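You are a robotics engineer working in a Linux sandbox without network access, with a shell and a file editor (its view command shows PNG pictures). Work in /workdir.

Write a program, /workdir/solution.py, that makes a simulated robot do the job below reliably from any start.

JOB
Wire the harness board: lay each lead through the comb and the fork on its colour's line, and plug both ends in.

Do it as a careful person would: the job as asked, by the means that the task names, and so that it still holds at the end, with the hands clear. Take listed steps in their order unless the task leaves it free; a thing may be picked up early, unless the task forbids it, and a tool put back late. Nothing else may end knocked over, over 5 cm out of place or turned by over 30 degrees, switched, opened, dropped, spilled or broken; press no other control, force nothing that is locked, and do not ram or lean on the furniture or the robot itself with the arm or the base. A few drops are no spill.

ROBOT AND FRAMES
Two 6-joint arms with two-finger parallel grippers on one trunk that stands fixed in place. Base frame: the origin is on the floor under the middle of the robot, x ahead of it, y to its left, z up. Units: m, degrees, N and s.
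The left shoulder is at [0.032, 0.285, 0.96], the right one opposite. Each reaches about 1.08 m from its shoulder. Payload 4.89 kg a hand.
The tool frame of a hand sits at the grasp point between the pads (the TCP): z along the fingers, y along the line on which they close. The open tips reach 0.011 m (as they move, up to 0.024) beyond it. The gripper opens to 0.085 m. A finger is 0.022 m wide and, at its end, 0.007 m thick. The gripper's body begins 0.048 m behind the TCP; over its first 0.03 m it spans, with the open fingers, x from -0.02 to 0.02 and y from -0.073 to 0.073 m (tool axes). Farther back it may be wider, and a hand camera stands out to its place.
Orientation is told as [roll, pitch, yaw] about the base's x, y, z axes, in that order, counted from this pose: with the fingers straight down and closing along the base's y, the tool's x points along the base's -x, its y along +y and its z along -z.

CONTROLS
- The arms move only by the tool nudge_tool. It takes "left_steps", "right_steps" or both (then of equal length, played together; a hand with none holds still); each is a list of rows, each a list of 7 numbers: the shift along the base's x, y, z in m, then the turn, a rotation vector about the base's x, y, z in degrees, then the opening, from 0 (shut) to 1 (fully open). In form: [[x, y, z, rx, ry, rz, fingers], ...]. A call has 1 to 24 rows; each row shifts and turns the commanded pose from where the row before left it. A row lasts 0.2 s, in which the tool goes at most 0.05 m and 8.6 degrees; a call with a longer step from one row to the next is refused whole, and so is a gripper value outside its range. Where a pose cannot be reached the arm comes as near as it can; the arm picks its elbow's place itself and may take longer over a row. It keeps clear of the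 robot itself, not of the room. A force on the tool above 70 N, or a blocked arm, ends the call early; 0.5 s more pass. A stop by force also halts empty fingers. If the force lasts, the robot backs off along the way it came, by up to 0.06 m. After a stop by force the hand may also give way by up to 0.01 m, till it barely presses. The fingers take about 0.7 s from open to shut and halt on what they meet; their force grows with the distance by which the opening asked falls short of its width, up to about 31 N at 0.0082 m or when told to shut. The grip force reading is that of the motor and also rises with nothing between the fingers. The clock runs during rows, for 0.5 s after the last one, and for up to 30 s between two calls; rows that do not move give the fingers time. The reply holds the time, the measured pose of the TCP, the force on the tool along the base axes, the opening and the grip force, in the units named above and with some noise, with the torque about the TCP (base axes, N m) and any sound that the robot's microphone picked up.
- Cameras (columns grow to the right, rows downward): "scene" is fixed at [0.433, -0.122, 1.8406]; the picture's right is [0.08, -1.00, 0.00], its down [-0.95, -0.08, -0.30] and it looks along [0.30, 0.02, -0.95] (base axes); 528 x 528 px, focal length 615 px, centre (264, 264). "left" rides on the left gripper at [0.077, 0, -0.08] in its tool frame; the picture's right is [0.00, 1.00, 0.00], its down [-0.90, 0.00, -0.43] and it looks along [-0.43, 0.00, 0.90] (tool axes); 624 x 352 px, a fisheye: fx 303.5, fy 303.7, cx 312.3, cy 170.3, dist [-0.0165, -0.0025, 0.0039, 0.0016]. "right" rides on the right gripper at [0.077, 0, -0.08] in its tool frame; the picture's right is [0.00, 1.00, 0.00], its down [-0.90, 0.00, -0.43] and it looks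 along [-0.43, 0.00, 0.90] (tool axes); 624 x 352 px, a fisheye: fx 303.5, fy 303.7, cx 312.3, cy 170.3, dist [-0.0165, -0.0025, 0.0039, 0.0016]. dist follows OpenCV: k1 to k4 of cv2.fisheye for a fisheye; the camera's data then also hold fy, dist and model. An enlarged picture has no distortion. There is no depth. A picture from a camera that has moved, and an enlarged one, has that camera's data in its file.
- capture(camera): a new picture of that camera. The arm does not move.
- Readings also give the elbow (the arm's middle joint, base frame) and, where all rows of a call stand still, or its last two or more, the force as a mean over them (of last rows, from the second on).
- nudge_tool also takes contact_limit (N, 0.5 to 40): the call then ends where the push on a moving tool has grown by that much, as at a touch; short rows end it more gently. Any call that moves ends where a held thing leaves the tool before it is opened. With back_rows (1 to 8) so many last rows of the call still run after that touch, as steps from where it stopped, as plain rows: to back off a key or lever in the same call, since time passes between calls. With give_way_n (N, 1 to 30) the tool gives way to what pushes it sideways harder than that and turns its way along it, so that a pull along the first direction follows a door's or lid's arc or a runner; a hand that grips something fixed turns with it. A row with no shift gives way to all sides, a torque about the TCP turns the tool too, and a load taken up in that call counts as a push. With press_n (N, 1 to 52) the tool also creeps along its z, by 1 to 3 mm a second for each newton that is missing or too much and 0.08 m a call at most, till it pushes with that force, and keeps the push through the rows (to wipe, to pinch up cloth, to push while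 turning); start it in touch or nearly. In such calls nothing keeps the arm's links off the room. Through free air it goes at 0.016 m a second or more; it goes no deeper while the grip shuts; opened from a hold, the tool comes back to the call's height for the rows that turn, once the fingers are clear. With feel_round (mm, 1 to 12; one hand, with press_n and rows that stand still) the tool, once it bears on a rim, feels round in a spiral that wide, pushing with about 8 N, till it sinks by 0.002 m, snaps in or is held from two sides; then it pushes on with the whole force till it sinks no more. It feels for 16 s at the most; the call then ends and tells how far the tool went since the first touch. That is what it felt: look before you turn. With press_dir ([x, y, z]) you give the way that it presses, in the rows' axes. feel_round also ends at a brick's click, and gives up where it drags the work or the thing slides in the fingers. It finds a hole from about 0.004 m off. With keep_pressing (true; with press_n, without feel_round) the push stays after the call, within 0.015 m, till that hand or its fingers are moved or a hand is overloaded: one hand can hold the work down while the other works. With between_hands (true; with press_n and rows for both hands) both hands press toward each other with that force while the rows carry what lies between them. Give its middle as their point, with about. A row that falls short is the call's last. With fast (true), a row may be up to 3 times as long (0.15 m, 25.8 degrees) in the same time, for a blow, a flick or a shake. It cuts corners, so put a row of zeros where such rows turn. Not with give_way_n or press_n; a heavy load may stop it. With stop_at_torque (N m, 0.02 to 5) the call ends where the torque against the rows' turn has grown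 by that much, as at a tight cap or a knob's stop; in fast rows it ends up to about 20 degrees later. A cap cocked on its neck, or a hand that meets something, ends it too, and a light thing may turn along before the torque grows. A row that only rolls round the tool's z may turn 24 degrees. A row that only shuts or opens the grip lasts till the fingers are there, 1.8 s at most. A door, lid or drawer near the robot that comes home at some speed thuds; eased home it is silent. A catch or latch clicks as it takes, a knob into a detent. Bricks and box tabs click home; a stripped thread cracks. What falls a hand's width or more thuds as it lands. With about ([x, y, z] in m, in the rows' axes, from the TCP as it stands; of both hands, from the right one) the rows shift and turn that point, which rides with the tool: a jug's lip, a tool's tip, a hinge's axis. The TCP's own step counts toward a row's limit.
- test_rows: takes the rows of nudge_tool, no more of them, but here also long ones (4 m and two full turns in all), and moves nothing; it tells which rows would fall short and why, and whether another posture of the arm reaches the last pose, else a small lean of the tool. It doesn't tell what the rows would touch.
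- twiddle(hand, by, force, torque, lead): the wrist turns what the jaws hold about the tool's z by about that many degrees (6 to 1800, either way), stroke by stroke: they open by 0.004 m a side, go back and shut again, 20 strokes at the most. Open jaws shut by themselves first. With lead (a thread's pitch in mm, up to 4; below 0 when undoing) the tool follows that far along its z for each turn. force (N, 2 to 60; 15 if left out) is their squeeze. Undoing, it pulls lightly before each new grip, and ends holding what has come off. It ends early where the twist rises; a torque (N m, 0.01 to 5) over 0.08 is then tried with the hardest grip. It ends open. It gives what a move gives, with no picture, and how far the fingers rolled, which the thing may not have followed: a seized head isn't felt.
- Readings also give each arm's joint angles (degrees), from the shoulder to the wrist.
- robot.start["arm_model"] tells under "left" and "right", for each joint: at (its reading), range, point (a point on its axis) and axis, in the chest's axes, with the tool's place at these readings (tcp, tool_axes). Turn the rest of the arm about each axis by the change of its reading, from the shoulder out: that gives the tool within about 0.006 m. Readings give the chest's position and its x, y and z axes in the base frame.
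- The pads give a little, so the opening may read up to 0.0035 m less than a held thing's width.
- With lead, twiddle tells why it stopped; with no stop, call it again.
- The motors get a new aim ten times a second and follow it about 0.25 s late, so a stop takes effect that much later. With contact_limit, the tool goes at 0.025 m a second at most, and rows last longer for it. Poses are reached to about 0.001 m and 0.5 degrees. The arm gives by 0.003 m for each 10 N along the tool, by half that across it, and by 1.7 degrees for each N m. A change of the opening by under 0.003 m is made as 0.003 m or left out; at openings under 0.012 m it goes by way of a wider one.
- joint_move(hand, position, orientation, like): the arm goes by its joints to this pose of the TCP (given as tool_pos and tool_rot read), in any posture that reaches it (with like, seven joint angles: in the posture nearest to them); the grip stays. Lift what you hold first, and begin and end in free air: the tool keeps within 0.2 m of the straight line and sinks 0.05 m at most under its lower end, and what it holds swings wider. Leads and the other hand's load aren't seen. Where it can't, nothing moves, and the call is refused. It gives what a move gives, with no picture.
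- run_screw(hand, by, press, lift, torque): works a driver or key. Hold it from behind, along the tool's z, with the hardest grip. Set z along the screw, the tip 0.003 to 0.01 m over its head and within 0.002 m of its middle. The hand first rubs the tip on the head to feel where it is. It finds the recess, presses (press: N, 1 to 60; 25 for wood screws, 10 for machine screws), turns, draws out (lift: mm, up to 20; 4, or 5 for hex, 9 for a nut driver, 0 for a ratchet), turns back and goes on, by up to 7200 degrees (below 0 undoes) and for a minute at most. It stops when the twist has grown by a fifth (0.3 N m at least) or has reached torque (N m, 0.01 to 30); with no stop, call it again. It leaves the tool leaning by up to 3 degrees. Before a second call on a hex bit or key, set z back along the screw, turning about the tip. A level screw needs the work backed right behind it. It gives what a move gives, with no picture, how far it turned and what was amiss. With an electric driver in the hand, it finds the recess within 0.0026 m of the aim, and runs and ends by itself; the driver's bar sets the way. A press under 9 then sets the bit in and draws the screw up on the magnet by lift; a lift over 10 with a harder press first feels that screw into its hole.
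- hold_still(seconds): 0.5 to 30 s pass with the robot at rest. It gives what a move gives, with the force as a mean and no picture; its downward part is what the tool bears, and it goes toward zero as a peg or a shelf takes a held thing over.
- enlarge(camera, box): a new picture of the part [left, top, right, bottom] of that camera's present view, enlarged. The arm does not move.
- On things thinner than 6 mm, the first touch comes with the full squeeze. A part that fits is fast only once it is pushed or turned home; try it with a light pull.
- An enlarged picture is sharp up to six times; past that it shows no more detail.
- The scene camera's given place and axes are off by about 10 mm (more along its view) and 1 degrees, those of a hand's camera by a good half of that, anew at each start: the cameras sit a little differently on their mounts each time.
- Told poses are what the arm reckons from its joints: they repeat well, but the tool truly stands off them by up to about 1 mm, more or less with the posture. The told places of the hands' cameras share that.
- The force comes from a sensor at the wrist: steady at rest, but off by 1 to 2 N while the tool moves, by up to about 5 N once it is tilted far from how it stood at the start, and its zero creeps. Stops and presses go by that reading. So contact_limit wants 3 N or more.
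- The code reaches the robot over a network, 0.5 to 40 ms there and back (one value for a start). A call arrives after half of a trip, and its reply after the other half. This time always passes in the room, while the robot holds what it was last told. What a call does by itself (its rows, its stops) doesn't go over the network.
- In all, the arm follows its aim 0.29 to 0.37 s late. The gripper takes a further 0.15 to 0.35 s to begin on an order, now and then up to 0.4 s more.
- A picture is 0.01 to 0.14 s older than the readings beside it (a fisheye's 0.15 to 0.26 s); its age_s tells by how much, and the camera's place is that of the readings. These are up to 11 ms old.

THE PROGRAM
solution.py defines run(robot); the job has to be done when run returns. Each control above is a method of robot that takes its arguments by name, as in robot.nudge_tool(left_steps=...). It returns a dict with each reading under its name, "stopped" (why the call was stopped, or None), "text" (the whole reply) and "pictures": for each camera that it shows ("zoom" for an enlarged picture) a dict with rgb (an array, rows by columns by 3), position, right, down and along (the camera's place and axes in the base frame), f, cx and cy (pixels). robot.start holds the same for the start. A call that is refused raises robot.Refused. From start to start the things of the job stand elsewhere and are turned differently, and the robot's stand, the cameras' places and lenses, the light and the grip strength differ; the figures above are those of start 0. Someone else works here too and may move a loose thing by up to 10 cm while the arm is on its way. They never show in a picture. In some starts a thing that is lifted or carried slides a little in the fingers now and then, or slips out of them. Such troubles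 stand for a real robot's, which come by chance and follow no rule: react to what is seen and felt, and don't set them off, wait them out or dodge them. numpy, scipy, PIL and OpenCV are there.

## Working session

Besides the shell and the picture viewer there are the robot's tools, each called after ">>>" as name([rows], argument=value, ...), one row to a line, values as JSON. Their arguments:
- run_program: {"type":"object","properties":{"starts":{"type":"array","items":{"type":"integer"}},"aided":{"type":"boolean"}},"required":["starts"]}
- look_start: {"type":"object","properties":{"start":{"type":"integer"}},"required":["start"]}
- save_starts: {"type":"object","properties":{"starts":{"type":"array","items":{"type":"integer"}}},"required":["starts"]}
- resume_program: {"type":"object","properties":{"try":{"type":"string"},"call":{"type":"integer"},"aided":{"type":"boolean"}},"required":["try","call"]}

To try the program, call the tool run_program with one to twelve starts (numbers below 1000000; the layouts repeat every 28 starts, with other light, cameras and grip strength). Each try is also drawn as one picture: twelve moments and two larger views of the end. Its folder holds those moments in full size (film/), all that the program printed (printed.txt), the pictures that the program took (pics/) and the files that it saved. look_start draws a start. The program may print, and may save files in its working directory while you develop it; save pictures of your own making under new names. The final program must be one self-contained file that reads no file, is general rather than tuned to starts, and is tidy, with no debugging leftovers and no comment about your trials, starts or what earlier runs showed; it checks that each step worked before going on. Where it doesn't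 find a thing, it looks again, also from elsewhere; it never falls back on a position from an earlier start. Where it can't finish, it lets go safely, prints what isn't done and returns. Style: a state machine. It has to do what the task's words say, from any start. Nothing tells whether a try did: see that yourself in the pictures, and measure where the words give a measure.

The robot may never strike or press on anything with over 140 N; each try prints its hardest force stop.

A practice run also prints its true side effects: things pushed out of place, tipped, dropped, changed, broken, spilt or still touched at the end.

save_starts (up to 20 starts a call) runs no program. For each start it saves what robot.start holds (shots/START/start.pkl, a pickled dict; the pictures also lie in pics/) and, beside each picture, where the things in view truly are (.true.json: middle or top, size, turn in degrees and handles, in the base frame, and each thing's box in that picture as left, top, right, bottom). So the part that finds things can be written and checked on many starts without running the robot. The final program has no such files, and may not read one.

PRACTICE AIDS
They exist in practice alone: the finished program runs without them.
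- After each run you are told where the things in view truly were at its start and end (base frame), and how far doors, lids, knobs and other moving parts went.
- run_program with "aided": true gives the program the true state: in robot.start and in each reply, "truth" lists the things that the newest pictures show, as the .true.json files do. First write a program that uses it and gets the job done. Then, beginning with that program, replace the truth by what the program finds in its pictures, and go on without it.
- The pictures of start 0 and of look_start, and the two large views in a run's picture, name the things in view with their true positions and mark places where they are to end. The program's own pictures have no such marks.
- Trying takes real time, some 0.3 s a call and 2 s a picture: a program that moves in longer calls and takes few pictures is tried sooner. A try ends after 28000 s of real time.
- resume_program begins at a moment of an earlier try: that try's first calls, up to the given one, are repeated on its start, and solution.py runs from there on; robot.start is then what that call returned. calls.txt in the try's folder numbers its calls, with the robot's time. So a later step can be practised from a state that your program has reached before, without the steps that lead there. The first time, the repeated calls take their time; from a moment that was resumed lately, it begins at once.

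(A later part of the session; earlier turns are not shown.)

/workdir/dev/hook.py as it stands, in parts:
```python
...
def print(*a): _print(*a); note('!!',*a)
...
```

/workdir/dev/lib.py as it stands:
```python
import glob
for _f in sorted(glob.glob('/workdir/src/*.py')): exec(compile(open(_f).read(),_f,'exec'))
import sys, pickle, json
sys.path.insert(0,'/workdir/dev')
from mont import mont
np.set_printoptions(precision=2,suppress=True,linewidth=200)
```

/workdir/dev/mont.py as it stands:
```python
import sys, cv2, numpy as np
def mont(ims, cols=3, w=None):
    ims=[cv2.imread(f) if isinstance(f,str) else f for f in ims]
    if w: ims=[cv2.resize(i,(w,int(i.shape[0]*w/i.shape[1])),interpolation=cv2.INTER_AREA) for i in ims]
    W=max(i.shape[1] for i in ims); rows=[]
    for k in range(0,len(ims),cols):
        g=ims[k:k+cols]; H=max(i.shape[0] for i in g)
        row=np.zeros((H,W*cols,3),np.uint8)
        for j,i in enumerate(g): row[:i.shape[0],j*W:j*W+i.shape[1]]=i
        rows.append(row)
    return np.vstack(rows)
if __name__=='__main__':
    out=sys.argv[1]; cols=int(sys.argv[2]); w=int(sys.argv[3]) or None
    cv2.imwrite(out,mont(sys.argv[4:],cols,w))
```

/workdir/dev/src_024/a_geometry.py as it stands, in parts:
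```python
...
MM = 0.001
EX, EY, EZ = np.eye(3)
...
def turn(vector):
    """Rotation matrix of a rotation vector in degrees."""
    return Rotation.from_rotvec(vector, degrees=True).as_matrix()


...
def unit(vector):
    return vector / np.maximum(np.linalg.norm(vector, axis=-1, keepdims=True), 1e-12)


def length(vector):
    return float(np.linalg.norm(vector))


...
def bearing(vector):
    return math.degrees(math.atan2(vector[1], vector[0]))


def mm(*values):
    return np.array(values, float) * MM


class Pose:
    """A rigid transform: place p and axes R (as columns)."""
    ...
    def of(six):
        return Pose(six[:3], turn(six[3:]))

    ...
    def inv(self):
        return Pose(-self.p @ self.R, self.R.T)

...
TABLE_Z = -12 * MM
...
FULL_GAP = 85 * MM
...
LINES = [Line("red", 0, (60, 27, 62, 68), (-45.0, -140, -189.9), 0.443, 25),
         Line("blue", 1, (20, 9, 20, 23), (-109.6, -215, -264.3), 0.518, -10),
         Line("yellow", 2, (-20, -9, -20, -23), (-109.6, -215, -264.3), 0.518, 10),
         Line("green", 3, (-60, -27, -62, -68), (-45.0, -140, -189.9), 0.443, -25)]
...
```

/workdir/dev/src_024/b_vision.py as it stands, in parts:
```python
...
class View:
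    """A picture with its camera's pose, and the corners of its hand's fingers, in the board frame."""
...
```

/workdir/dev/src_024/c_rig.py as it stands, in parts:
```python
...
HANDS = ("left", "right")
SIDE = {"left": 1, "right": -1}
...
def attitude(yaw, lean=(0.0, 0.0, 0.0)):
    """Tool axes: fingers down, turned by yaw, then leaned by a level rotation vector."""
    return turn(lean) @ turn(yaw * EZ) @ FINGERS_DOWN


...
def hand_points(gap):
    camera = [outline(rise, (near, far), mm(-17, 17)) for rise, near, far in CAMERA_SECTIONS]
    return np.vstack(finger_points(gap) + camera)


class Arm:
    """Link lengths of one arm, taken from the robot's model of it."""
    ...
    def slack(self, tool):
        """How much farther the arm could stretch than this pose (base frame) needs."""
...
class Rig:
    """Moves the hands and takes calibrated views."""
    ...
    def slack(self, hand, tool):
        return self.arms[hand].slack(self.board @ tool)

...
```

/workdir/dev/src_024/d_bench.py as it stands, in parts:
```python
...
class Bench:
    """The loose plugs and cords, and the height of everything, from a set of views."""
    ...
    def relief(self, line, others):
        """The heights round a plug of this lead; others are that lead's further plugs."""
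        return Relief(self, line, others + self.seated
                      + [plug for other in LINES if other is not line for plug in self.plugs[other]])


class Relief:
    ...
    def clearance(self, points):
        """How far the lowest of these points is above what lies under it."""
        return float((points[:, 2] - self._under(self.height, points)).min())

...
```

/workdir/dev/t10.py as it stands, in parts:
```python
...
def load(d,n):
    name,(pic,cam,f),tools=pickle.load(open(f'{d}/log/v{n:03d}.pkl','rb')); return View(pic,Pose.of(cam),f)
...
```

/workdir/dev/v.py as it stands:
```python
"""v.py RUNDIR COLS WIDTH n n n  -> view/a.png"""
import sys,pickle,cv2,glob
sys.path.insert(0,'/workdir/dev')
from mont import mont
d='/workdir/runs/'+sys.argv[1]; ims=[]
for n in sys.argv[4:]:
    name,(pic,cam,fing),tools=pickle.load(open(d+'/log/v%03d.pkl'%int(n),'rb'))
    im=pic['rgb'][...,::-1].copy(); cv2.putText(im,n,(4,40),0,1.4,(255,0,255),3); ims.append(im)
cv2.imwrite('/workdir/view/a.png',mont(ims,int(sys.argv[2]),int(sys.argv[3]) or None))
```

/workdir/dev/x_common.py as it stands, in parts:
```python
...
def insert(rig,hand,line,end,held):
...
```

```bash
cd /workdir; for s in 3 5; do grep -v 'mv n\|solve_m' runs/025_start$s/out.txt | cut -c1-420; ls runs/025_start$s/log | tr '\n' ' '; done
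```

```text
== n0 t0 find_board 
== n2 t3 calibrate 
== n14 t16 survey 
   bench {'red': ([[255, 290, 81], [152, -178, -84]], np.float64(0.0)), 'blue': ([[181, 267, 84], [189, -289, -108]], np.float64(1.0)), 'yellow': ([[125, 253, 90], [145, -312, -87]], np.float64(0.0)), 'green': ([[-105, 177, 90], [-115, -314, -90]], np.float64(0.0))}
foot [[ 232. -197.   -5.]
 [ 223.  216.   -5.]]
(array([ 0.2,  0.2, -0. ]), array([-0.,  1.,  0.]), np.float64(0.044011342929695385))
== n24 t20 look red
     best_plug_fit n26 [253.6 285.2  -3.7  -1.4   0.3 -10.1] share 1.00
     best_plug_fit n27 [ 151.2 -180.4   -5.5   -1.8    0.9 -176.2] share 1.00
press 56.42473104032098 (55, -135, np.float64(0.04))
press 53.33296275308208 (50, -135, np.float64(0.04))
press 53.33296275308208 (50, 45, np.float64(0.04))
press 53.217409598945274 (50, -30, np.float64(0.04))
press 53.080681179393686 (50, -120, np.float64(0.04))
chosen 9.109559547761936 (30, 0, np.float64(0.04))
idle [ 0.7 -0.  -0.9]
touch [-0.8  0.3  1.9] [ -0.5  -0.6 -20.5]
pressed [-2.5 -0.6 10.8] [ -0.1  -0.1 -34.1] clock: 41.0
left_tool_pos: [0.3788, 0.5003, 1.0493]
left_tool_rot: [-0.3, -0.1, 60.1]
left_wrist_force: [-0.1, 0.0, 0.3]
left_mean force: [-0.12, -0.13, 0.27]
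left_wrist_torque: [0.01, -0.01, 0.01]
left_finger_gap: 0.0253
left_grip_force: 0.0
left_joint angles: [-38.3, -26.5, 0.0, 123.7, 97.5, 89.7,
hold 0.026000000000000002 (-9.716212074831349, array([ -6.2, -27.3,   0. ]))
pull 1 [-0.4 -1.4 -0.4] other [-4.3 -1.2 14.9] [ 234.  -151.6   14.1] None 0.0259
pull 2 [-0.1 -1.6  0.2] other [-4.6 -0.9 15.3] [ 234.  -151.6   14.1] None 0.0259
pull 3 [-0.  -1.   0.1] other [-4.3 -0.8 15.3] [ 234.  -151.6   14.1] None 0.0259
pull 4 [-0.1 -1.3 -0.3] other [-4.4 -0.6 15.3] [ 234.  -151.6   14.1] None 0.0259
pull 5 [-0.2 -1.3 -0.2] other [-4.3 -0.9 15.1] [ 234.  -151.6   14.1] None 0.0259
pull 6 [-0.  -1.1 -0.2] other [-4.3 -1.1 15. ] [ 234.  -151.6   14.1] None 0.0259
pull 7 [-0.1 -1.2 -0.4] other [-4.1 -0.7 15.3] [ 234.  -151.6   14.1] None 0.0259
pull 8 [-0.2 -1.1 -0.3] other [-4.3 -0.6 15.4] [ 234.1 -151.6   14.1] None 0.0259
pull 9 [-0.5 -1.3  0.1] other [-3.8 -0.6 15.3] [ 234.1 -151.6   14.1] None 0.0259
pull 10 [ 0.1 -1.1 -0.2] other [-4.  -0.9 15.1] [ 234.1 -151.6   14.1] None 0.0259
pull 11 [ 0.5 -1.2 -0.3] other [-3.9 -0.6 15.2] [ 234.1 -151.6   14.1] None 0.0259
pull 12 [ 0.2 -1.2 -0.2] other [-3.9 -0.6 15.2] [ 234.1 -151.6   14.1] None 0.0259
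pull 13 [-0.1 -1.4 -0.8] other [-3.6 -0.6 15.3] [ 234.1 -151.6   14.1] None 0.0259
pull 14 [-0.2 -1.3 -0.2] other [-3.9 -0.8 15.3] [ 234.1 -151.6   14.1] None 0.0259
pull 15 [ 0.1 -1.1  0.2] other [-3.7 -0.7 15.3] [ 234.1 -151.6   14.1] None 0.0259
pull 16 [ 0.1 -1.  -0.3] other [-3.6 -0.5 15.3] [ 234.1 -151.6   14.1] None 0.0259
pull 17 [ 0.1 -1.3 -0.6] other [-3.3 -0.6 15.1] [ 234.1 -151.6   14.1] None 0.0259
pull 18 [ 0.4 -1.4 -0.4] other [-3.5 -0.4 14.8] [ 234.2 -151.6   14.1] None 0.0259
== n63 t83 survey red
   bench {'red': ([[249, 467, 90], [154, 3, -93]], np.float64(0.0)), 'blue': ([[181, 267, 81], [190, -291, -105]], np.float64(1.0)), 'yellow': ([[125, 253, 93], [145, -312, -87]], np.float64(0.0)), 'green': ([[-105, 177, 90], [-115, -314, -90]], np.float64(0.0))}
foot [[221. -31.  -5.]
 [236. 381.  -5.]] [None, None, None, None]
end n73 t89 cpu 6
s000.pkl s002.pkl s014.pkl s024.pkl s063.pkl start.pkl v004.pkl v005.pkl v007.pkl v008.pkl v010.pkl v011.pkl v013.pkl v014.pkl v016.pkl v017.pkl v018.pkl v019.pkl v020.pkl v021.pkl v022.pkl v023.pkl v024.pkl v026.pkl v027.pkl v032.pkl v040.pkl v044.pkl v048.pkl v052.pkl v056.pkl v060.pkl v065.pkl v066.pkl v067.pkl v068.pkl v069.pkl v070.pkl v071.pkl v072.pkl v073.pkl == n0 t0 find_board 
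== n2 t2 calibrate 
== n14 t16 survey 
   bench {'red': ([[163, 221, 90], [166, -268, -90]], np.float64(0.0)), 'blue': ([[202, 274, 96], [250, -285, -93]], np.float64(0.0)), 'yellow': ([[100, 382, 93], [139, -180, -84]], np.float64(0.0)), 'green': ([[-125, 348, 90], [-127, -142, -90]], np.float64(0.0))}
foot [[ 217. -186.   -5.]
 [ 312.  218.   -5.]]
(array([ 0.2, -0.2, -0. ]), array([-0.2, -1. , -0. ]), np.float64(0.053595100880537996))
== n24 t20 look blue
     best_plug_fit n26 [202.4 274.5  -4.1  -0.6   0.7   4.9] share 1.00
     best_plug_fit n27 [ 250.7 -285.8   -3.2    0.5   -9.2  178.3] share 1.00
press 15.551963163610516 (60, 135, np.float64(0.04))
press 15.361741337057921 (55, 135, np.float64(0.04))
press 15.27194065449411 (55, 120, np.float64(0.04))
press 15.187766026116822 (55, 30, np.float64(0.04))
press 14.771508423892854 (55, -75, np.float64(0.04))
chosen 11.889433662577886 (50, 0, np.float64(0.04))
idle [ 1.3  1.4 -1.6]
     n30 stopped in row 13 (left hand): the force on the tool changed by as much as was asked; the  | None
touch [-5.4  1.2  0.9] [-1.6  1.2 -0.7]
pressed [-10.2   3.   17.3] [-1.7  1.3 -1.8] clock: 40.4
left_tool_pos: [1.0797, 0.1358, 0.7871]
left_tool_rot: [-18.7, -48.6, 8.4]
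left_wrist_force: [-8.9, 4.4, 15.7]
left_mean force: [-7.89, 3.88, 11.82]
left_still pressing with: 15
left_wrist_torque: [-0.26, -0.21, -0.25]
left_finger_gap: 0.0
left_grip_force: 21.0
left_joint angles: [6.7, 8
hold 0.026000000000000002 (-2.22669474757392, array([  5.4, -14.2,   0. ]))
     n34 stopped in row 7 (right hand): the force on the tool changed by as much as was asked; the  | None
pull 1 [-0.3  5.  -0.1] other [-10.8  -2.5  15.4] [300.6 182.7  35.9] None 0.026
pull 2 [ 0.2  7.8 -0.5] other [-13.2  -5.9  14.9] [299.9 180.2  34.1] None 0.026
pull 3 [ 0.8 10.4 -0.6] other [-14.2  -6.8  16. ] [299.2 179.9  31.8] None 0.026
pull 4 [ 4.5 15.4 -1.4] other [-18.7  -7.   15.9] [298.9 178.8  30. ] None 0.026
pull 5 [ 4.9 17.5 -1.5] other [-17.6  -8.1  15.5] [298.8 177.9  29.9] None 0.026
pull 6 [ 2.6  9.4 -1.2] other [-18.7  -6.1  15.7] [298.6 178.8  28.2] None 0.026
pull 7 [ 3.9 15.4 -1.3] other [-19.   -7.9  16.1] [298.6 178.8  28.2] None 0.026
pull 8 [ 4.3 16.3 -1.3] other [-18.7  -8.   16.1] [298.4 178.7  27.1] None 0.026
pull 9 [ 4.5 17.9 -1.4] other [-18.7  -9.5  15.7] [298.1 177.9  26.5] None 0.026
pull 10 [ 4.  15.8 -1.1] other [-18.3  -9.2  15.8] [298.3 178.7  25.5] None 0.026
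pull 11 [ 3.3 14.1 -0.7] other [-19.8  -7.8  13.2] [298.3 178.7  24.1] None 0.026
     n51 stopped in row 5 (left hand): the arm was blocked (forearm on something outside); the comm | None
pull 12 [-0.5 -0.7  0.9] other [-0.5  1.3 -3.1] [300.4 178.   24. ] stopped in row 5 (left hand): the arm was blocked (forearm on something outside); the commanded pose is now the measured one 0.026
== n55 t76 survey blue
   bench {'red': ([[163, 221, 90], [166, -268, -90]], np.float64(0.0)), 'blue': ([[208, 148, 93], [222, -403, -102]], np.float64(0.0)), 'yellow': ([[100, 382, 93], [139, -180, -84]], np.float64(0.0)), 'green': ([[-125, 348, 90], [-127, -141, -90]], np.float64(0.0))}
foot [[ 245. -253.   -5.]
 [ 311.  157.   -5.]] [None, None, None, None]
end n65 t80 cpu 6
s000.pkl s002.pkl s014.pkl s024.pkl s055.pkl start.pkl v004.pkl v005.pkl v007.pkl v008.pkl v010.pkl v011.pkl v013.pkl v014.pkl v016.pkl v017.pkl v018.pkl v019.pkl v020.pkl v021.pkl v022.pkl v023.pkl v024.pkl v026.pkl v027.pkl v032.pkl v040.pkl v044.pkl v048.pkl v052.pkl v057.pkl v058.pkl v059.pkl v060.pkl v061.pkl v062.pkl v063.pkl v064.pkl v065.pkl 
```

```bash
cd /workdir; python3 dev/v.py 025_start5 3 520 32 40 44 48 52; cp view/a.png view/b.png; python3 dev/v.py 025_start3 3 520 32 40 60
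```

```text
(no output)
```

View /workdir/view/b.png

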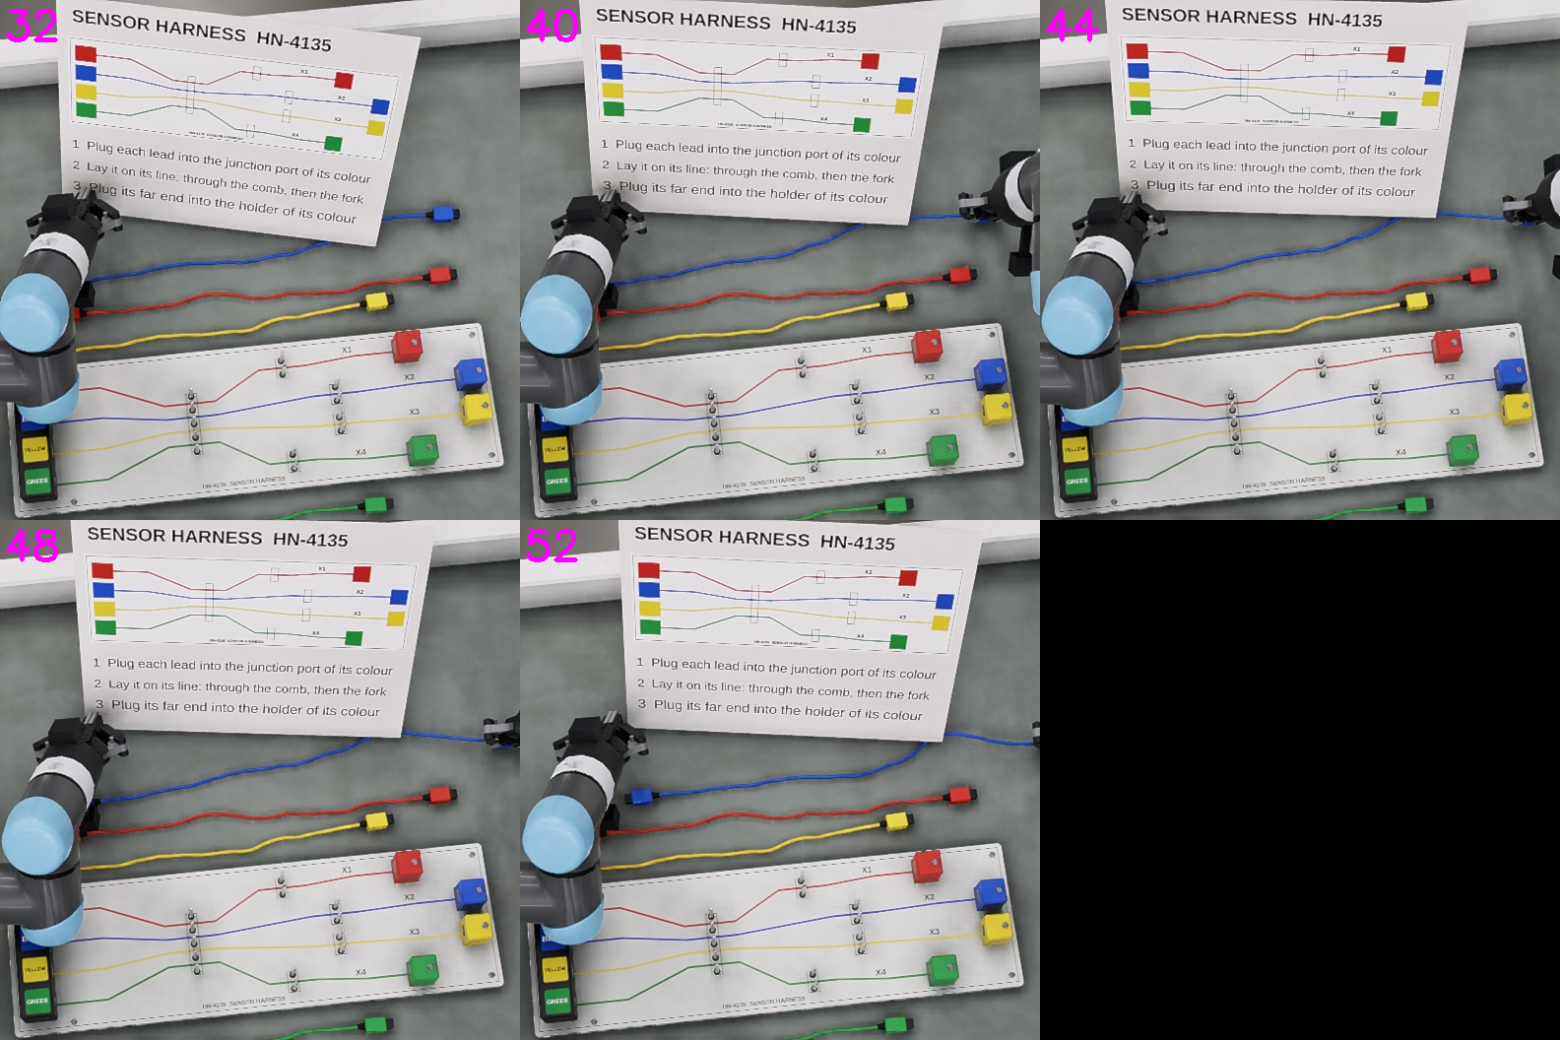

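View /workdir/view/a.png

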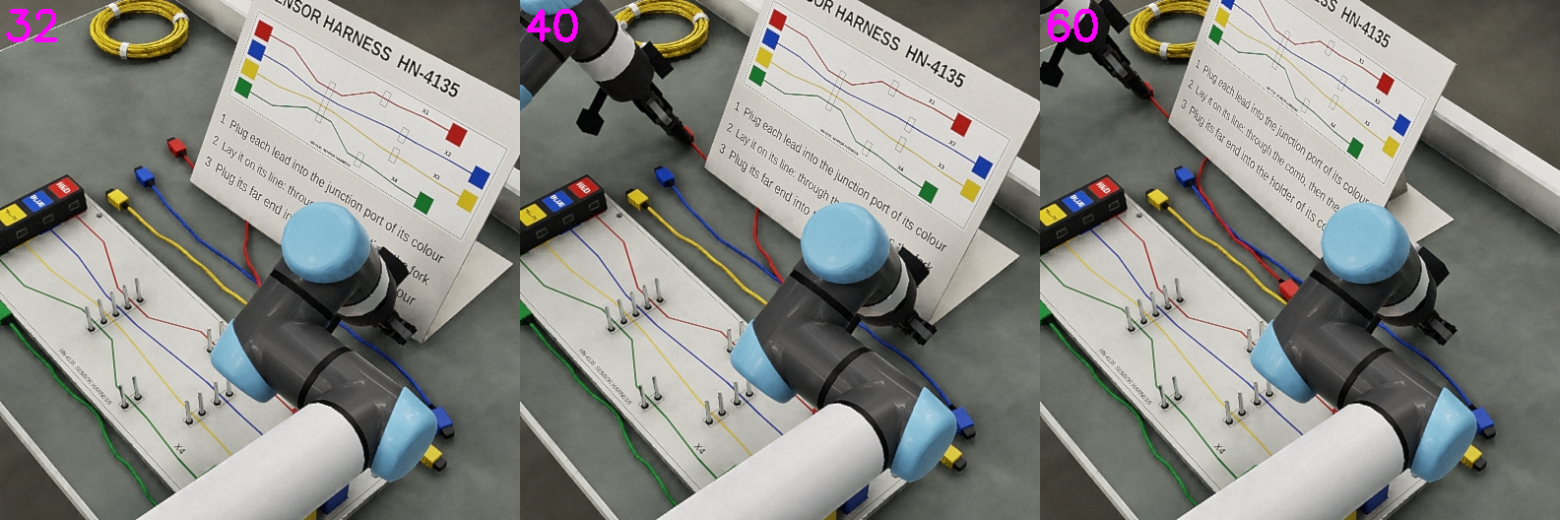

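```bash
cd /workdir; awk '/== n231/,/== n305/' runs/024_start24/out.txt | cut -c1-260 | head -50; python3 dev/v.py 024_start24 4 400 233 234 254 255
```

```text
== n231 t310 look blue
       mv n232 l [ 75.6 191.8  91.9] err [-0.1 -0.2 -0.7] F [ 0.5 -0.4  0.7] gap 24.8 r [ 134.4 -326.    79.8] err [-0.9  1.  -0.4] F [-0.3  0.2  0.1] gap 24.8
     best_plug_fit n233 [ 70.  196.6   7.    0.4   0.8  32.9] share 0.85
     best_plug_fit n234 [ 136.1 -327.7   -4.4   -1.4   -1.2  169.7] share 0.90
== n234 t314 grasp blue
       mv n235 l [ 71.3 194.3  41. ] err [-0.8  1.   0.1] F [ 0.1 -0.1  0.8] gap 24.8 r [ 137.1 -324.    29.6] err [ 0.2 -0.2  0.2] F [-0.2  0.2  1.1] gap 24.8
     n236 stopped in row 4 (left hand): the force on the tool changed by as much as was asked; the c | None
       mv n236 l [ 71.6 193.9  36.8] err [-0.5  0.6 11.9] F [0.6 0.1 1.2] gap 24.8 r [ 136.9 -323.8   24.3] err [ 0.  -0.  10.9] F [0.3 0.1 0.5] gap 24.8
!! blue: something is in the fingers' way
== n236 t318 recover blue
       mv n237 l [ 71.3 193.9  48.9] err [-0.3 -0.   0.1] F [ 0.3 -0.3  0. ] gap 24.8
       mv n238 l [ 71.4 193.9  49. ] err [0.1 0.  0.1] F [ 0.  -0.5  0.1] gap 24.8
       mv n239 l [ 71.6 193.8  85.3] err [ 0.2 -0.2  0.3] F [ 0.  -0.5 -0. ] gap 24.8
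       mv n240 r [ 136.8 -323.5   36.6] err [-0.2  0.3  0.2] F [ 0.2  0.3 -0.5] gap 24.8
       mv n241 r [ 136.9 -323.5   36.4] err [ 0.1  0.  -0.2] F [ 0.3  0.1 -0.6] gap 24.8
       mv n242 r [ 136.4 -323.7   85.4] err [-0.5 -0.1  0.4] F [ 0.6 -0.2  0.5] gap 24.8
== n242 t323 survey blue
       mv n243 l [-449.4  548.8  297.6] err [-0.7 -0.9 -0.6] F [ 0.8 -0.7  0.5] gap 24.8 r [-448.3 -449.7  297.7] err [-0.2  0.6 -0.5] F [0.8 0.5 0.4] gap 24.8
   bench {'blue': ([[74, 198, 117], [136, -329, -99]], 0.0)}
== n252 t327 look blue
       mv n253 l [ 73.2 197.7  92.4] err [-0.3 -0.5  0.4] F [0.4 0.  0.4] gap 24.8 r [ 137.  -330.    80.8] err [ 0.9 -0.6  0.8] F [ 0.6  0.  -0.5] gap 24.8
     best_plug_fit n254 [ 73.2 198.2   7.5  -0.6  -0.8  32.2] share 0.93
     best_plug_fit n255 [ 136.2 -327.9   -4.6   -0.9   -1.   169.3] share 0.90
== n255 t333 grasp blue
       mv n256 l [ 75.3 195.3  41.7] err [0.  0.5 0.4] F [ 0.4 -0.3  1.1] gap 24.8 r [ 136.9 -323.6   28.8] err [-0.1  0.3 -0.4] F [ 0.1 -0.1  0.7] gap 24.8
     n257 stopped in row 4 (left hand): the force on the tool changed by as much as was asked; the c | None
       mv n257 l [ 75.4 195.8  37.6] err [ 0.1  1.  12.3] F [-0.  -0.   2.8] gap 24.8 r [ 137.  -323.8   23.7] err [-0.   0.1 10.5] F [0.6 0.7 0.4] gap 24.8
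!! blue: something is in the fingers' way
== n257 t336 recover blue
       mv n258 l [ 75.1 195.3  49.3] err [-0.3 -0.5 -0.3] F [ 0.  -0.6  0.1] gap 24.8
       mv n259 l [ 75.1 195.3  49.3] err [0. 0. 0.] F [ 0.2 -0.7  0.5] gap 24.8
       mv n260 l [ 75.5 195.4  85.4] err [0.4 0.  0.4] F [ 0.3 -0.5  0. ] gap 24.8
       mv n261 r [ 136.9 -323.9   35.7] err [-0.  -0.1  0.2] F [-0.3  0.1  0.3] gap 24.8
       mv n262 r [ 136.9 -323.9   35.6] err [ 0.   0.  -0.1] F [ 0.   0.  -0.1] gap 24.8
       mv n263 r [ 137.  -323.8   84.8] err [ 0.2  0.1 -0.2] F [-0.   0.2 -0.6] gap 24.8
== n263 t342 survey blue
       mv n264 l [-448.7  549.7  297.8] err [ 0.   0.  -0.4] F [ 0.7 -0.8  0.5] gap 24.8 r [-448.7 -450.2  297.8] err [-0.6  0.1 -0.4] F [0.7 0.7 0.6] gap 24.8
   bench {'blue': ([[74, 199, 117], [136, -329, -99]], 0.0)}
== n273 t346 look blue
       mv n274 l [ 73.6 199.8  92.6] err [-0.4  0.7  0.6] F [ 0.1 -0.5  0.3] gap 24.8 r [ 136.9 -330.1   80.2] err [ 0.8 -0.7  0.2] F [ 0.  -0.3 -0.3] gap 24.8
     best_plug_fit n275 [ 73.8 198.7   7.6   0.1  -0.6  31. ] share 0.90
     best_plug_fit n276 [ 136.2 -327.8   -4.2   -0.9   -1.1  169.3] share 0.90
== n276 t351 grasp blue
       mv n277 l [ 75.7 195.1  41.5] err [-0.1 -0.2  0.1] F [ 0.5 -0.2  0.8] gap 24.8 r [ 137.1 -323.5   29.7] err [0.1 0.4 0.1] F [0.2 0.1 0.2] gap 24.8
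     n278 stopped in row 4 (left hand): the force on the tool changed by as much as was asked; the c | None
       mv n278 l [ 75.8 195.5  37.1] err [-0.   0.2 11.7] F [ 0.3 -0.3  1.8] gap 24.8 r [ 137.2 -323.7   24.8] err [ 0.2  0.2 11.2] F [ 0.3  0.5 -0.2] gap 24.8
!! blue: something is in the fingers' way
== n278 t354 recover blue
       mv n279 l [ 76.  195.4  48.9] err [ 0.2 -0.1 -0.2] F [ 0.3 -0.5  0.3] gap 24.8
       mv n280 l [ 76.1 195.3  49.1] err [ 0.1 -0.1  0.2] F [ 0.4 -0.7  0.4] gap 24.8
```

View /workdir/view/a.png

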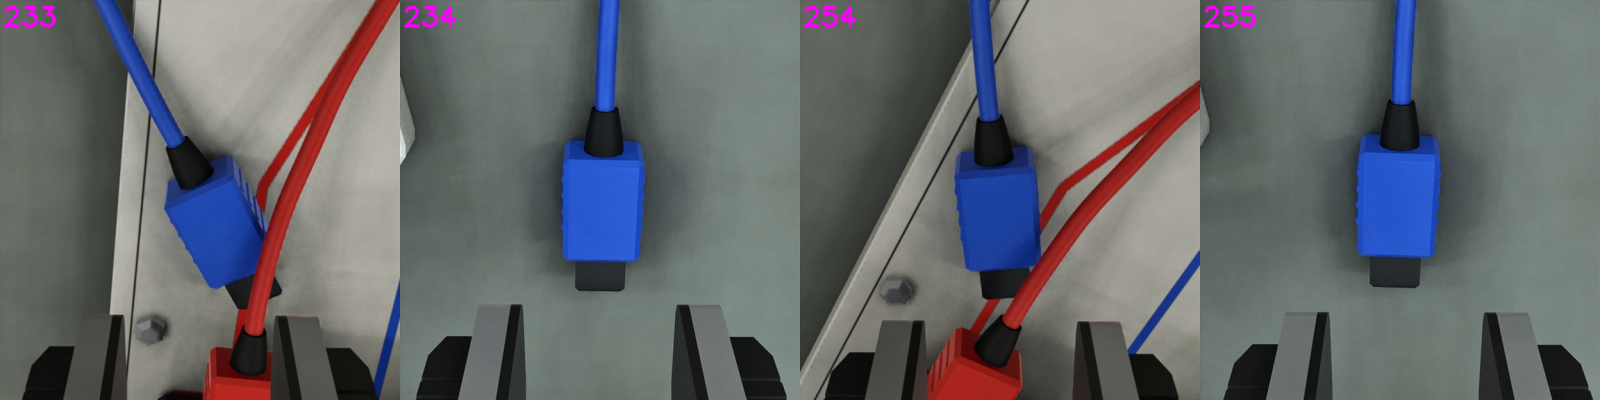

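```bash
cd /workdir; awk '/== n201/,/== n231/' runs/024_start24/out.txt | cut -c1-260 | head -50;  awk '/== n76 /,/== n130/' runs/024_start9/out.txt | cut -c1-260 | head -60
```

```text
== n201 t268 survey red
       mv n202 l [-449.5  550.3  298.4] err [-0.8  0.6  0.2] F [ 0.5 -0.4  0.7] gap 24.0 r [-448.6 -449.1  297.2] err [-0.5  1.2 -1. ] F [0.6 0.1 0.1] gap 24.0
   bench {'blue': ([[246, 248, 87], [217, -316, -93]], 0.0)}
== n211 t272 look blue
       mv n212 l [210.8 256.7  70.8] err [ 1.3  0.6 -0.6] F [ 0.3 -0.3 -0.2] gap 24.0 r [ 196.  -318.1   78.4] err [-0.4 -1.1  0.9] F [ 0.2 -0.2  0. ] gap 24.0
     best_plug_fit n213 [246.6 248.4  -4.1  -0.7   0.3  -3.3] share 1.00
     best_plug_fit n214 [ 216.9 -314.2   -4.9    0.7   -0.5  176.9] share 1.00
== n214 t278 relocate blue
       mv n215 l [221.7 250.2  35.1] err [-0.2 -0.   1.2] F [0.9 0.4 0.8] gap 32.0
     n216 stopped in row 7 (left hand): the force on the tool changed by as much as was asked; the c | None
       mv n216 l [229.9 250.1  19.4] err [-0.5  0.5  1.4] F [-0.   0.5  1.5] gap 32.0
       mv n217 l [230.1 250.5  20. ] err [0.2 0.4 0.6] F [0.4 0.5 3.4] gap 26.0
       mv n218 l [ 72.3 187.8  52.4] err [-0.8 -0.8 -1.5] F [ 0.6 -0.3  0.9] gap 26.0
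     n219 stopped in row 6 (left hand): the force on the tool changed by as much as was asked; the c | None
       mv n219 l [ 74.5 188.2  39.7] err [-0.3 -0.3  3.2] F [ 0.1 -0.3  1. ] gap 26.0
       mv n220 l [ 74.4 188.2  39.8] err [-0.1 -0.   0.1] F [ 0.4 -0.5  0.5] gap 50.0
       mv n221 l [ 71.5 188.9  84.7] err [-0.2  0.5 -0.3] F [ 0.4 -0.2  0.3] gap 50.0
== n221 t293 look blue
       mv n222 r [ 195.6 -316.    78. ] err [-0.8 -0.6  0.4] F [-0.1 -0.6  0.5] gap 24.0 l [ 81.2 186.2  97. ] err [ 0.2 -0.7  0.8] F [ 0.3 -0.1  0.4] gap 24.8
     best_plug_fit n223 [ 216.5 -328.7   -5.     0.5   -0.5  170.5] share 1.00
     best_plug_fit n224 [ 75.7 191.9   7.5  -0.8  -1.    6.1] share 0.96
== n224 t297 relocate blue
       mv n225 r [ 202.4 -326.    36.7] err [ 0.3  0.5 -0.3] F [-0.3 -1.1  0.5] gap 32.0
     n226 stopped in row 6 (right hand): the force on the tool changed by as much as was asked; the  | None
       mv n226 r [ 206.  -328.1   22. ] err [-0.5 -1.   2.5] F [-0.5 -0.6  0.9] gap 32.0
       mv n227 r [ 206.2 -327.8   22.8] err [0.2 0.3 0.8] F [-0.6 -0.3  1.8] gap 26.0
       mv n228 r [ 120.8 -325.3   36.6] err [-0.6  0.2 -0.2] F [ 0.1 -0.3 -0.6] gap 26.0
     n229 stopped in row 6 (right hand): the force on the tool changed by as much as was asked; the  | None
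       mv n229 r [ 124.9 -325.8   22.9] err [-0.4  0.4  3.1] F [-0.3 -0.6  0.7] gap 26.0
       mv n230 r [ 124.9 -325.8   22.9] err [0. 0. 0.] F [-0.4 -0.3  0.6] gap 50.0
       mv n231 r [ 119.1 -325.3   84.7] err [ 0.2 -0.5 -0.3] F [-0.5 -0.7 -0.6] gap 50.0
== n231 t310 look blue
== n76 t83 look yellow
       mv n77 l [107.8 232.   80.1] err [-0.4  1.   0.2] F [ 0.6 -1.6  0.7] gap 23.9 r [ 142.8 -335.2   79.2] err [ 0.1 -1.4 -0.7] F [ 0.1  0.2 -0.6] gap 23.9
     best_plug_fit n78 [111.9 228.6  -3.4  -0.8  -0.3   3.4] share 0.89
     best_plug_fit n79 [ 145.5 -333.2   -4.8    0.5    1.3 -176.4] share 0.90
== n79 t88 relocate yellow
       mv n80 l [111.4 228.8  41.3] err [-0.5 -0.4  1.5] F [ 0.3 -0.9  0.3] gap 32.1
       mv n81 l [112.4 229.6  21.8] err [0.5 0.6 0. ] F [ 1.6 -0.3  2.5] gap 32.1
       mv n82 l [112.3 229.7  22.8] err [-0.1  0.1  1. ] F [ 0.6 -0.2  4.9] gap 26.0
     n83 stopped in row 5 (left hand): the held thing left the tool; the commanded pose is now the  | None
       mv n83 l [ 82.3 212.   47.7] err [ 0.1 -0.  -2.5] F [-0.1 -0.7  0.6] gap 0.0
!! yellow: a plug has slipped out of the fingers
== n83 t96 recover yellow
       mv n84 l [ 82.3 212.   60. ] err [-0.1 -0.   0.3] F [ 0.3 -0.   0.8] gap 0.0
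       mv n85 l [ 82.3 212.   59.8] err [ 0.  -0.  -0.2] F [ 0.3 -0.1  0.8] gap 24.8
       mv n86 l [ 82.7 211.9  85. ] err [ 0.2 -0.1  0. ] F [-0.  -0.3  0.2] gap 24.8
       mv n87 r [ 142.1 -335.4   91.5] err [-0.3 -0.1  0.2] F [-0.1  0.9  0.3] gap 23.9
       mv n88 r [ 142.1 -335.4   91.4] err [ 0.  -0.  -0.1] F [-0.2  0.8  0.3] gap 23.9
       mv n89 r [ 141.  -335.3  116.2] err [-0.2  0.  -0.2] F [-0.6  0.  -0.5] gap 23.9
== n89 t102 survey yellow
       mv n90 l [-446.   550.5  297.9] err [ 0.3 -0.5  0.5] F [-0.1 -1.   1. ] gap 24.8 r [-448.2 -449.   297.6] err [ 0.5 -0.   0.2] F [0.2 0.6 0.2] gap 23.9
   bench {'red': ([[165, 245, 90], [165, -245, -90]], np.float64(0.0)), 'blue': ([[255, 208, 87], [215, -355, -93]], np.float64(0.0)), 'yellow': ([[79, 206, 105], [147, -350, -84]], np.float64(0.0))}
== n99 t106 look red
       mv n100 l [150.  248.   78.7] err [-0.5 -0.4 -0. ] F [0.  0.2 1.6] gap 24.8 r [ 155.5 -246.    80.2] err [-0.6 -0.   0.7] F [ 0.1 -0.  -0.1] gap 23.9
     best_plug_fit n101 [166.  243.5  -4.7  -0.6   0.7  -0.1] share 0.99
     best_plug_fit n102 [ 164.9 -244.5   -5.1    1.5   -0.9  179.9] share 1.00
== n102 t112 relocate red
       mv n103 l [154.9 244.5  38.7] err [-0.4  0.5  0.6] F [-1.   0.4  0.4] gap 32.1
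     n104 stopped in row 7 (left hand): the force on the tool changed by as much as was asked; the c | None
       mv n104 l [159.5 244.5  22.2] err [-0.2  0.7  1.5] F [-0.8  1.2  2.3] gap 32.1
       mv n105 l [159.3 244.6  23.1] err [-0.2  0.1  0.9] F [-0.5  1.3  3.3] gap 26.0
       mv n106 l [ 22.4 211.8  48.7] err [-0.4 -0.2 -1. ] F [-0.3  1.1  1.7] gap 26.0
     n107 stopped in row 6 (left hand): the force on the tool changed by as much as was asked; the c | None
       mv n107 l [ 26.3 211.6  34.7] err [-0.6 -0.4  1.9] F [-0.5  0.6  1.2] gap 26.0
       mv n108 l [ 26.3 211.6  34.7] err [0. 0. 0.] F [-1.1  0.7  1.1] gap 50.0
       mv n109 l [ 19.9 211.7  84.5] err [-0.1  0.1 -0.5] F [-0.9 -0.1  1.1] gap 50.0
== n109 t126 look red
       mv n110 r [ 155.5 -245.7   79.4] err [-0.6  0.   0. ] F [-0.1  0.2  0.4] gap 23.9 l [ 32.7 210.3  92. ] err [-0.5 -0.6  0.1] F [ 0.1 -0.2  0.4] gap 24.8
     best_plug_fit n111 [ 165.2 -245.3   -4.8    1.1   -0.8  178.3] share 0.99
     best_plug_fit n112 [ 30.4 215.9   7.4  -0.4  -0.4   7.1] share 0.97
== n112 t130 relocate red
       mv n113 r [ 160.3 -245.7   38.6] err [ 0.4 -0.2  0.2] F [ 0.2 -0.   0.2] gap 32.1
     n114 stopped in row 7 (right hand): the force on the tool changed by as much as was asked; the  | None
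       mv n114 r [ 162.4 -246.1   22.9] err [ 0.3 -0.7  2.4] F [-0.4  0.3  1. ] gap 32.1
       mv n115 r [ 162.5 -246.2   23.6] err [ 0.1 -0.1  0.7] F [-0.2 -0.6  1.9] gap 26.0
       mv n116 r [  76.6 -255.4   49.5] err [ 0.4  0.4 -0.7] F [ 3.8  0.7 -0.4] gap 26.0
     n117 stopped in row 3 (right hand): the force on the tool changed by as much as was asked; the  | None
       mv n117 r [  77.1 -255.9   46.5] err [-1.2 -0.  13.7] F [ 1.  -0.3 -0.3] gap 26.0
       mv n118 r [  75.8 -255.9   46.8] err [-1.3  0.   0.3] F [ 0.1  0.4 -0.1] gap 34.0
       mv n119 r [  72.9 -255.8   84.8] err [ 0.5  0.1 -0.2] F [-0.8  0.4 -0.8] gap 34.0
== n119 t143 look red
       mv n120 l [ 29.9 216.5  92.3] err [-0.5  0.6 -0.1] F [ 0.4 -1.3  1. ] gap 24.8 r [  80.2 -255.7  103.1] err [-0.  -0.5  0. ] F [-0.3 -0.1 -0.1] gap 24.8
     best_plug_fit n121 [ 30.2 217.4   7.2  -0.4   0.8  20.2] share 0.99
     best_plug_fit n122 [  90.6 -257.9    7.5    1.9    3.2  174.1] share 0.97
== n122 t147 survey red
       mv n123 l [-446.6  550.2  297.3] err [-0.3 -0.8 -0.1] F [-0.1  0.   1.5] gap 24.8 r [-448.5 -448.4  297.3] err [ 0.2  0.6 -0.1] F [-0.3  0.5  0.2] gap 24.8
   bench {'red': ([[30, 218, 108], [93, -260, -99]], np.float64(0.0)), 'blue': ([[255, 208, 87], [215, -355, -93]], np.float64(0.6)), 'yellow': ([[79, 207, 105], [147, -350, -84]], np.float64(0.6))}
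== n132 t150 look red
       mv n133 l [ 30.2 218.7  91.6] err [ 0.4  0.6 -0.4] F [-0.  -0.9  0.7] gap 24.8 r [  92.7 -259.5   87.1] err [-0.3  0.2  0.4] F [ 0.1  0.5 -0.3] gap 24.8
     best_plug_fit n134 [ 30.5 217.3   7.6  -0.5   0.2  20.2] share 0.94
     best_plug_fit n135 [  90.9 -258.2    7.4   -3.2    3.2  174.6] share 0.98
```

```bash
cd /workdir; cat > dev/t9.py <<'E'
import sys; sys.path.insert(0,'/workdir/dev')
from lib import *
st=pickle.load(open('/workdir/shots/5/start.pkl','rb'))
m=st['arm_model']['left']
for k,v in m.items(): print(k,np.array(v))
a=Arm(m,np.array(st['chest position'])); print(a.shoulder,a.tool,a.offset,a.wrist_link,a.span)
E
python3 dev/t9.py; grep -n 'mv n5[01]\|mv n49' runs/025_start5/out.txt; ls runs/025_start5 runs/025_start5/film
```

```text
at [ 4.74 11.7   0.   84.6  96.32 90.01  4.7 ]
range [[-170.  170.]
 [ -95.  112.]
 [   0.    0.]
 [   2.  164.]
 [ -66.  273.]
 [-170.  170.]
 [-175.  175.]]
point [[0.06 0.42 0.  ]
 [0.05 0.28 0.  ]
 [0.05 0.28 0.  ]
 [0.15 0.41 0.42]
 [0.53 0.37 0.37]
 [0.52 0.25 0.37]
 [0.62 0.24 0.27]]
axis [[ 0.    0.   -1.  ]
 [ 0.08  1.    0.  ]
 [ 0.    0.    0.  ]
 [ 0.08  1.    0.  ]
 [-0.08 -1.    0.  ]
 [ 1.   -0.08  0.  ]
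 [-0.   -0.    1.  ]]
slides [False False False False False False False]
tcp [0.62 0.24 0.13]
tool_axes [[-1.  0. -0.]
 [ 0.  1.  0.]
 [ 0.  0. -1.]]
[0.06 0.42 0.96] 0.24202828572688084 -0.134019373920825 0.10001838274150504 0.8170514967310036
69:       mv n49 r [ 221.  -377.2   28.8] err [-0.7  9.  -1.5] F [ 3.1 16.  -1.7] gap 26.0
71:       mv n50 r [ 218.2 -388.2   29.6] err [-1.2  7.7 -0.7] F [ 2.4 14.3 -1.3] gap 26.0
74:       mv n51 r [ 216.  -403.6   28.5] err [-1.1  2.  -1.8] F [-1.4 -0.5  0.3] gap 26.0
runs/025_start5:
calls.txt
film
film.png
log
out.txt
pics
printed.txt
solution.py

runs/025_start5/film:
00_0s.png
01_3s.png
02_9s.png
03_26s.png
04_36s.png
05_45s.png
06_51s.png
07_56s.png
08_61s.png
09_71s.png
10_80s.png
11_81s.png
```

```bash
cd /workdir; cat > dev/t10.py <<'E'
import sys; sys.path.insert(0,'/workdir/dev')
from lib import *
def load(run):
    d='/workdir/runs/'+run+'/log/'
    st=pickle.load(open(d+'start.pkl','rb'))
    name,_,rg,_=pickle.load(open(d+'s024.pkl','rb'))
    class R: start=st
    rig=Rig(R); rig.board=Pose.of(dict((k[1],v) for k,v in rg[1])['board'][1])
    vs=[]
    for k in range(16,25):
        name,(pic,cam,f),tools=pickle.load(open(f'{d}v{k:03d}.pkl','rb')); vs.append(View(pic,Pose.of(cam),f))
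    return rig,Bench(vs,{l:set() for l in LINES})
def wrist1(rig,hand,tool):
    a=rig.arms[hand]; t=rig.board@tool
    wrist=t.p-a.tool*t.R[:,2]-a.shoulder
    heading=math.radians(bearing(wrist))-math.asin(np.clip(a.offset/length(wrist[:2]),-1,1))
    across=np.array([-math.sin(heading),math.cos(heading),0]); link=unit(np.cross(t.R[:,2],across))
    return rig.board.inv()(wrist-a.wrist_link*link+a.shoulder)
def search(rig,relief,hand,corner,outward,hook,gap,overlap=18*MM):
    back=np.cross(outward,EZ)*np.sign(outward[1]); out=[]
    tip=24*MM-13*MM*(gap/FULL_GAP)**2
    for h in mm(50,60,70,80,90):
        edge=corner*(1,1,0)+(TABLE_Z+h)*EZ+back*h*math.tan(math.radians(26))
        for lean in range(30,66,5):
            way=back*math.cos(math.radians(hook))-outward*math.sin(math.radians(hook))
            R=attitude(bearing(way),lean*np.cross(way,EZ))
            side=np.sign(R[:,1]@outward)
            tool=Pose(edge-R@np.array([0,side*(gap/2-6*MM),tip-overlap]),R)
            P=tool(hand_points(gap)); P=P[P[:,0]<95*MM]
            cl=relief.clearance(P) if len(P) else 1
            w=wrist1(rig,hand,tool)[2]
            out.append((round(rig.slack(hand,tool)*1e3),lean,h*1e3,round(cl*1e3),round(w*1e3)))
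    return sorted([o for o in out if o[3]>8 and o[4]>108],reverse=True)[:3]
if __name__=='__main__':
  for run,near in (('025_start3','left'),('025_start5','right')):
    rig,bench=load(run); relief=bench.relief(None,[]); far=HANDS[near=='left']
    r,l=bench.card_foot; c,f=(l,r) if near=='left' else (r,l)
    outward=unit(c-f)
    for hook,gap in ((30,.05),(40,.05),(30,.085),(45,.085)): print(run,'near',hook,gap,search(rig,relief,near,c,outward,hook,gap,22*MM))
    pivot=c+0.707*(f-c)
    for ang in (14,18,22):
        Rz=turn(ang*SIDE[near]*EZ); c2=pivot+Rz@(c-pivot)
        for hook,gap in ((12,.085),(20,.085),(20,.05)): print('  far',ang,c2[:2]*1e3,hook,gap,search(rig,relief,far,c2,Rz@outward,hook,gap,15*MM))
E
python3 dev/t10.py
```

```text
025_start3 near 30 0.05 [(26, 50, np.float64(50.0), 1000, 119), (23, 50, np.float64(60.0), 1000, 129), (22, 55, np.float64(70.0), 1000, 117)]
025_start3 near 40 0.05 [(22, 50, np.float64(50.0), 1000, 123), (21, 55, np.float64(60.0), 1000, 111), (18, 50, np.float64(60.0), 1000, 133)]
025_start3 near 30 0.085 [(24, 50, np.float64(50.0), 22, 113), (20, 50, np.float64(60.0), 1000, 123), (19, 55, np.float64(70.0), 1000, 111)]
025_start3 near 45 0.085 [(21, 50, np.float64(50.0), 1000, 120), (18, 50, np.float64(60.0), 1000, 130), (17, 45, np.float64(50.0), 1000, 142)]
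  far 14 [152.55 205.79] 12 0.085 [(-44, 50, np.float64(50.0), 19, 117), (-47, 50, np.float64(60.0), 29, 127), (-48, 45, np.float64(50.0), 30, 139)]
  far 14 [152.55 205.79] 20 0.085 [(-51, 50, np.float64(50.0), 19, 120), (-54, 45, np.float64(50.0), 30, 142), (-55, 50, np.float64(60.0), 29, 130)]
  far 14 [152.55 205.79] 20 0.05 [(-57, 50, np.float64(50.0), 24, 126), (-60, 55, np.float64(60.0), 23, 113), (-60, 45, np.float64(50.0), 36, 148)]
  far 18 [133.08 199.74] 12 0.085 [(-22, 50, np.float64(50.0), 19, 116), (-25, 50, np.float64(60.0), 29, 126), (-26, 45, np.float64(50.0), 30, 137)]
  far 18 [133.08 199.74] 20 0.085 [(-28, 50, np.float64(50.0), 19, 119), (-32, 50, np.float64(60.0), 29, 129), (-32, 45, np.float64(50.0), 30, 140)]
  far 18 [133.08 199.74] 20 0.05 [(-33, 50, np.float64(50.0), 24, 124), (-35, 55, np.float64(60.0), 23, 112), (-36, 50, np.float64(60.0), 34, 134)]
  far 22 [114.08 192.35] 12 0.085 [(0, 50, np.float64(50.0), 17, 115), (-4, 50, np.float64(60.0), 27, 125), (-5, 55, np.float64(70.0), 29, 113)]
  far 22 [114.08 192.35] 20 0.085 [(-5, 50, np.float64(50.0), 19, 117), (-9, 50, np.float64(60.0), 29, 127), (-9, 45, np.float64(50.0), 30, 139)]
  far 22 [114.08 192.35] 20 0.05 [(-8, 50, np.float64(50.0), 23, 123), (-10, 55, np.float64(60.0), 23, 110), (-12, 50, np.float64(60.0), 33, 133)]
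025_start5 near 30 0.05 [(93, 55, np.float64(70.0), 1000, 115), (93, 50, np.float64(60.0), 38, 127), (90, 55, np.float64(80.0), 1000, 125)]
025_start5 near 40 0.05 [(96, 50, np.float64(50.0), 28, 120), (93, 50, np.float64(60.0), 38, 130), (92, 55, np.float64(70.0), 1000, 117)]
025_start5 near 30 0.085 [(90, 50, np.float64(50.0), 22, 111), (87, 55, np.float64(70.0), 1000, 110), (87, 50, np.float64(60.0), 32, 121)]
025_start5 near 45 0.085 [(94, 50, np.float64(50.0), 22, 116), (91, 50, np.float64(60.0), 32, 126), (90, 55, np.float64(70.0), 1000, 114)]
  far 14 [ 149.9  -161.27] 12 0.085 [(-28, 50, np.float64(50.0), 19, 115), (-32, 50, np.float64(60.0), 29, 125), (-33, 55, np.float64(70.0), 29, 113)]
  far 14 [ 149.9  -161.27] 20 0.085 [(-33, 50, np.float64(50.0), 19, 117), (-37, 50, np.float64(60.0), 29, 127), (-37, 45, np.float64(50.0), 30, 139)]
  far 14 [ 149.9  -161.27] 20 0.05 [(-36, 50, np.float64(50.0), 24, 123), (-38, 55, np.float64(60.0), 23, 110), (-40, 50, np.float64(60.0), 34, 133)]
  far 18 [ 132.02 -151.27] 12 0.085 [(-7, 50, np.float64(50.0), 19, 115), (-10, 50, np.float64(60.0), 29, 125), (-11, 55, np.float64(70.0), 29, 113)]
  far 18 [ 132.02 -151.27] 20 0.085 [(-10, 50, np.float64(50.0), 19, 116), (-14, 50, np.float64(60.0), 29, 126), (-14, 45, np.float64(50.0), 30, 138)]
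  far 18 [ 132.02 -151.27] 20 0.05 [(-12, 50, np.float64(50.0), 24, 122), (-13, 55, np.float64(60.0), 23, 109), (-15, 50, np.float64(60.0), 34, 132)]
  far 22 [ 114.89 -140.04] 12 0.085 [(14, 50, np.float64(50.0), 11, 114), (11, 50, np.float64(60.0), 21, 124), (10, 55, np.float64(70.0), 29, 113)]
  far 22 [ 114.89 -140.04] 20 0.085 [(13, 50, np.float64(50.0), 11, 115), (8, 45, np.float64(50.0), 14, 137), (7, 55, np.float64(70.0), 29, 113)]
  far 22 [ 114.89 -140.04] 20 0.05 [(12, 50, np.float64(50.0), 16, 121), (11, 55, np.float64(60.0), 22, 109), (8, 50, np.float64(60.0), 26, 131)]
```

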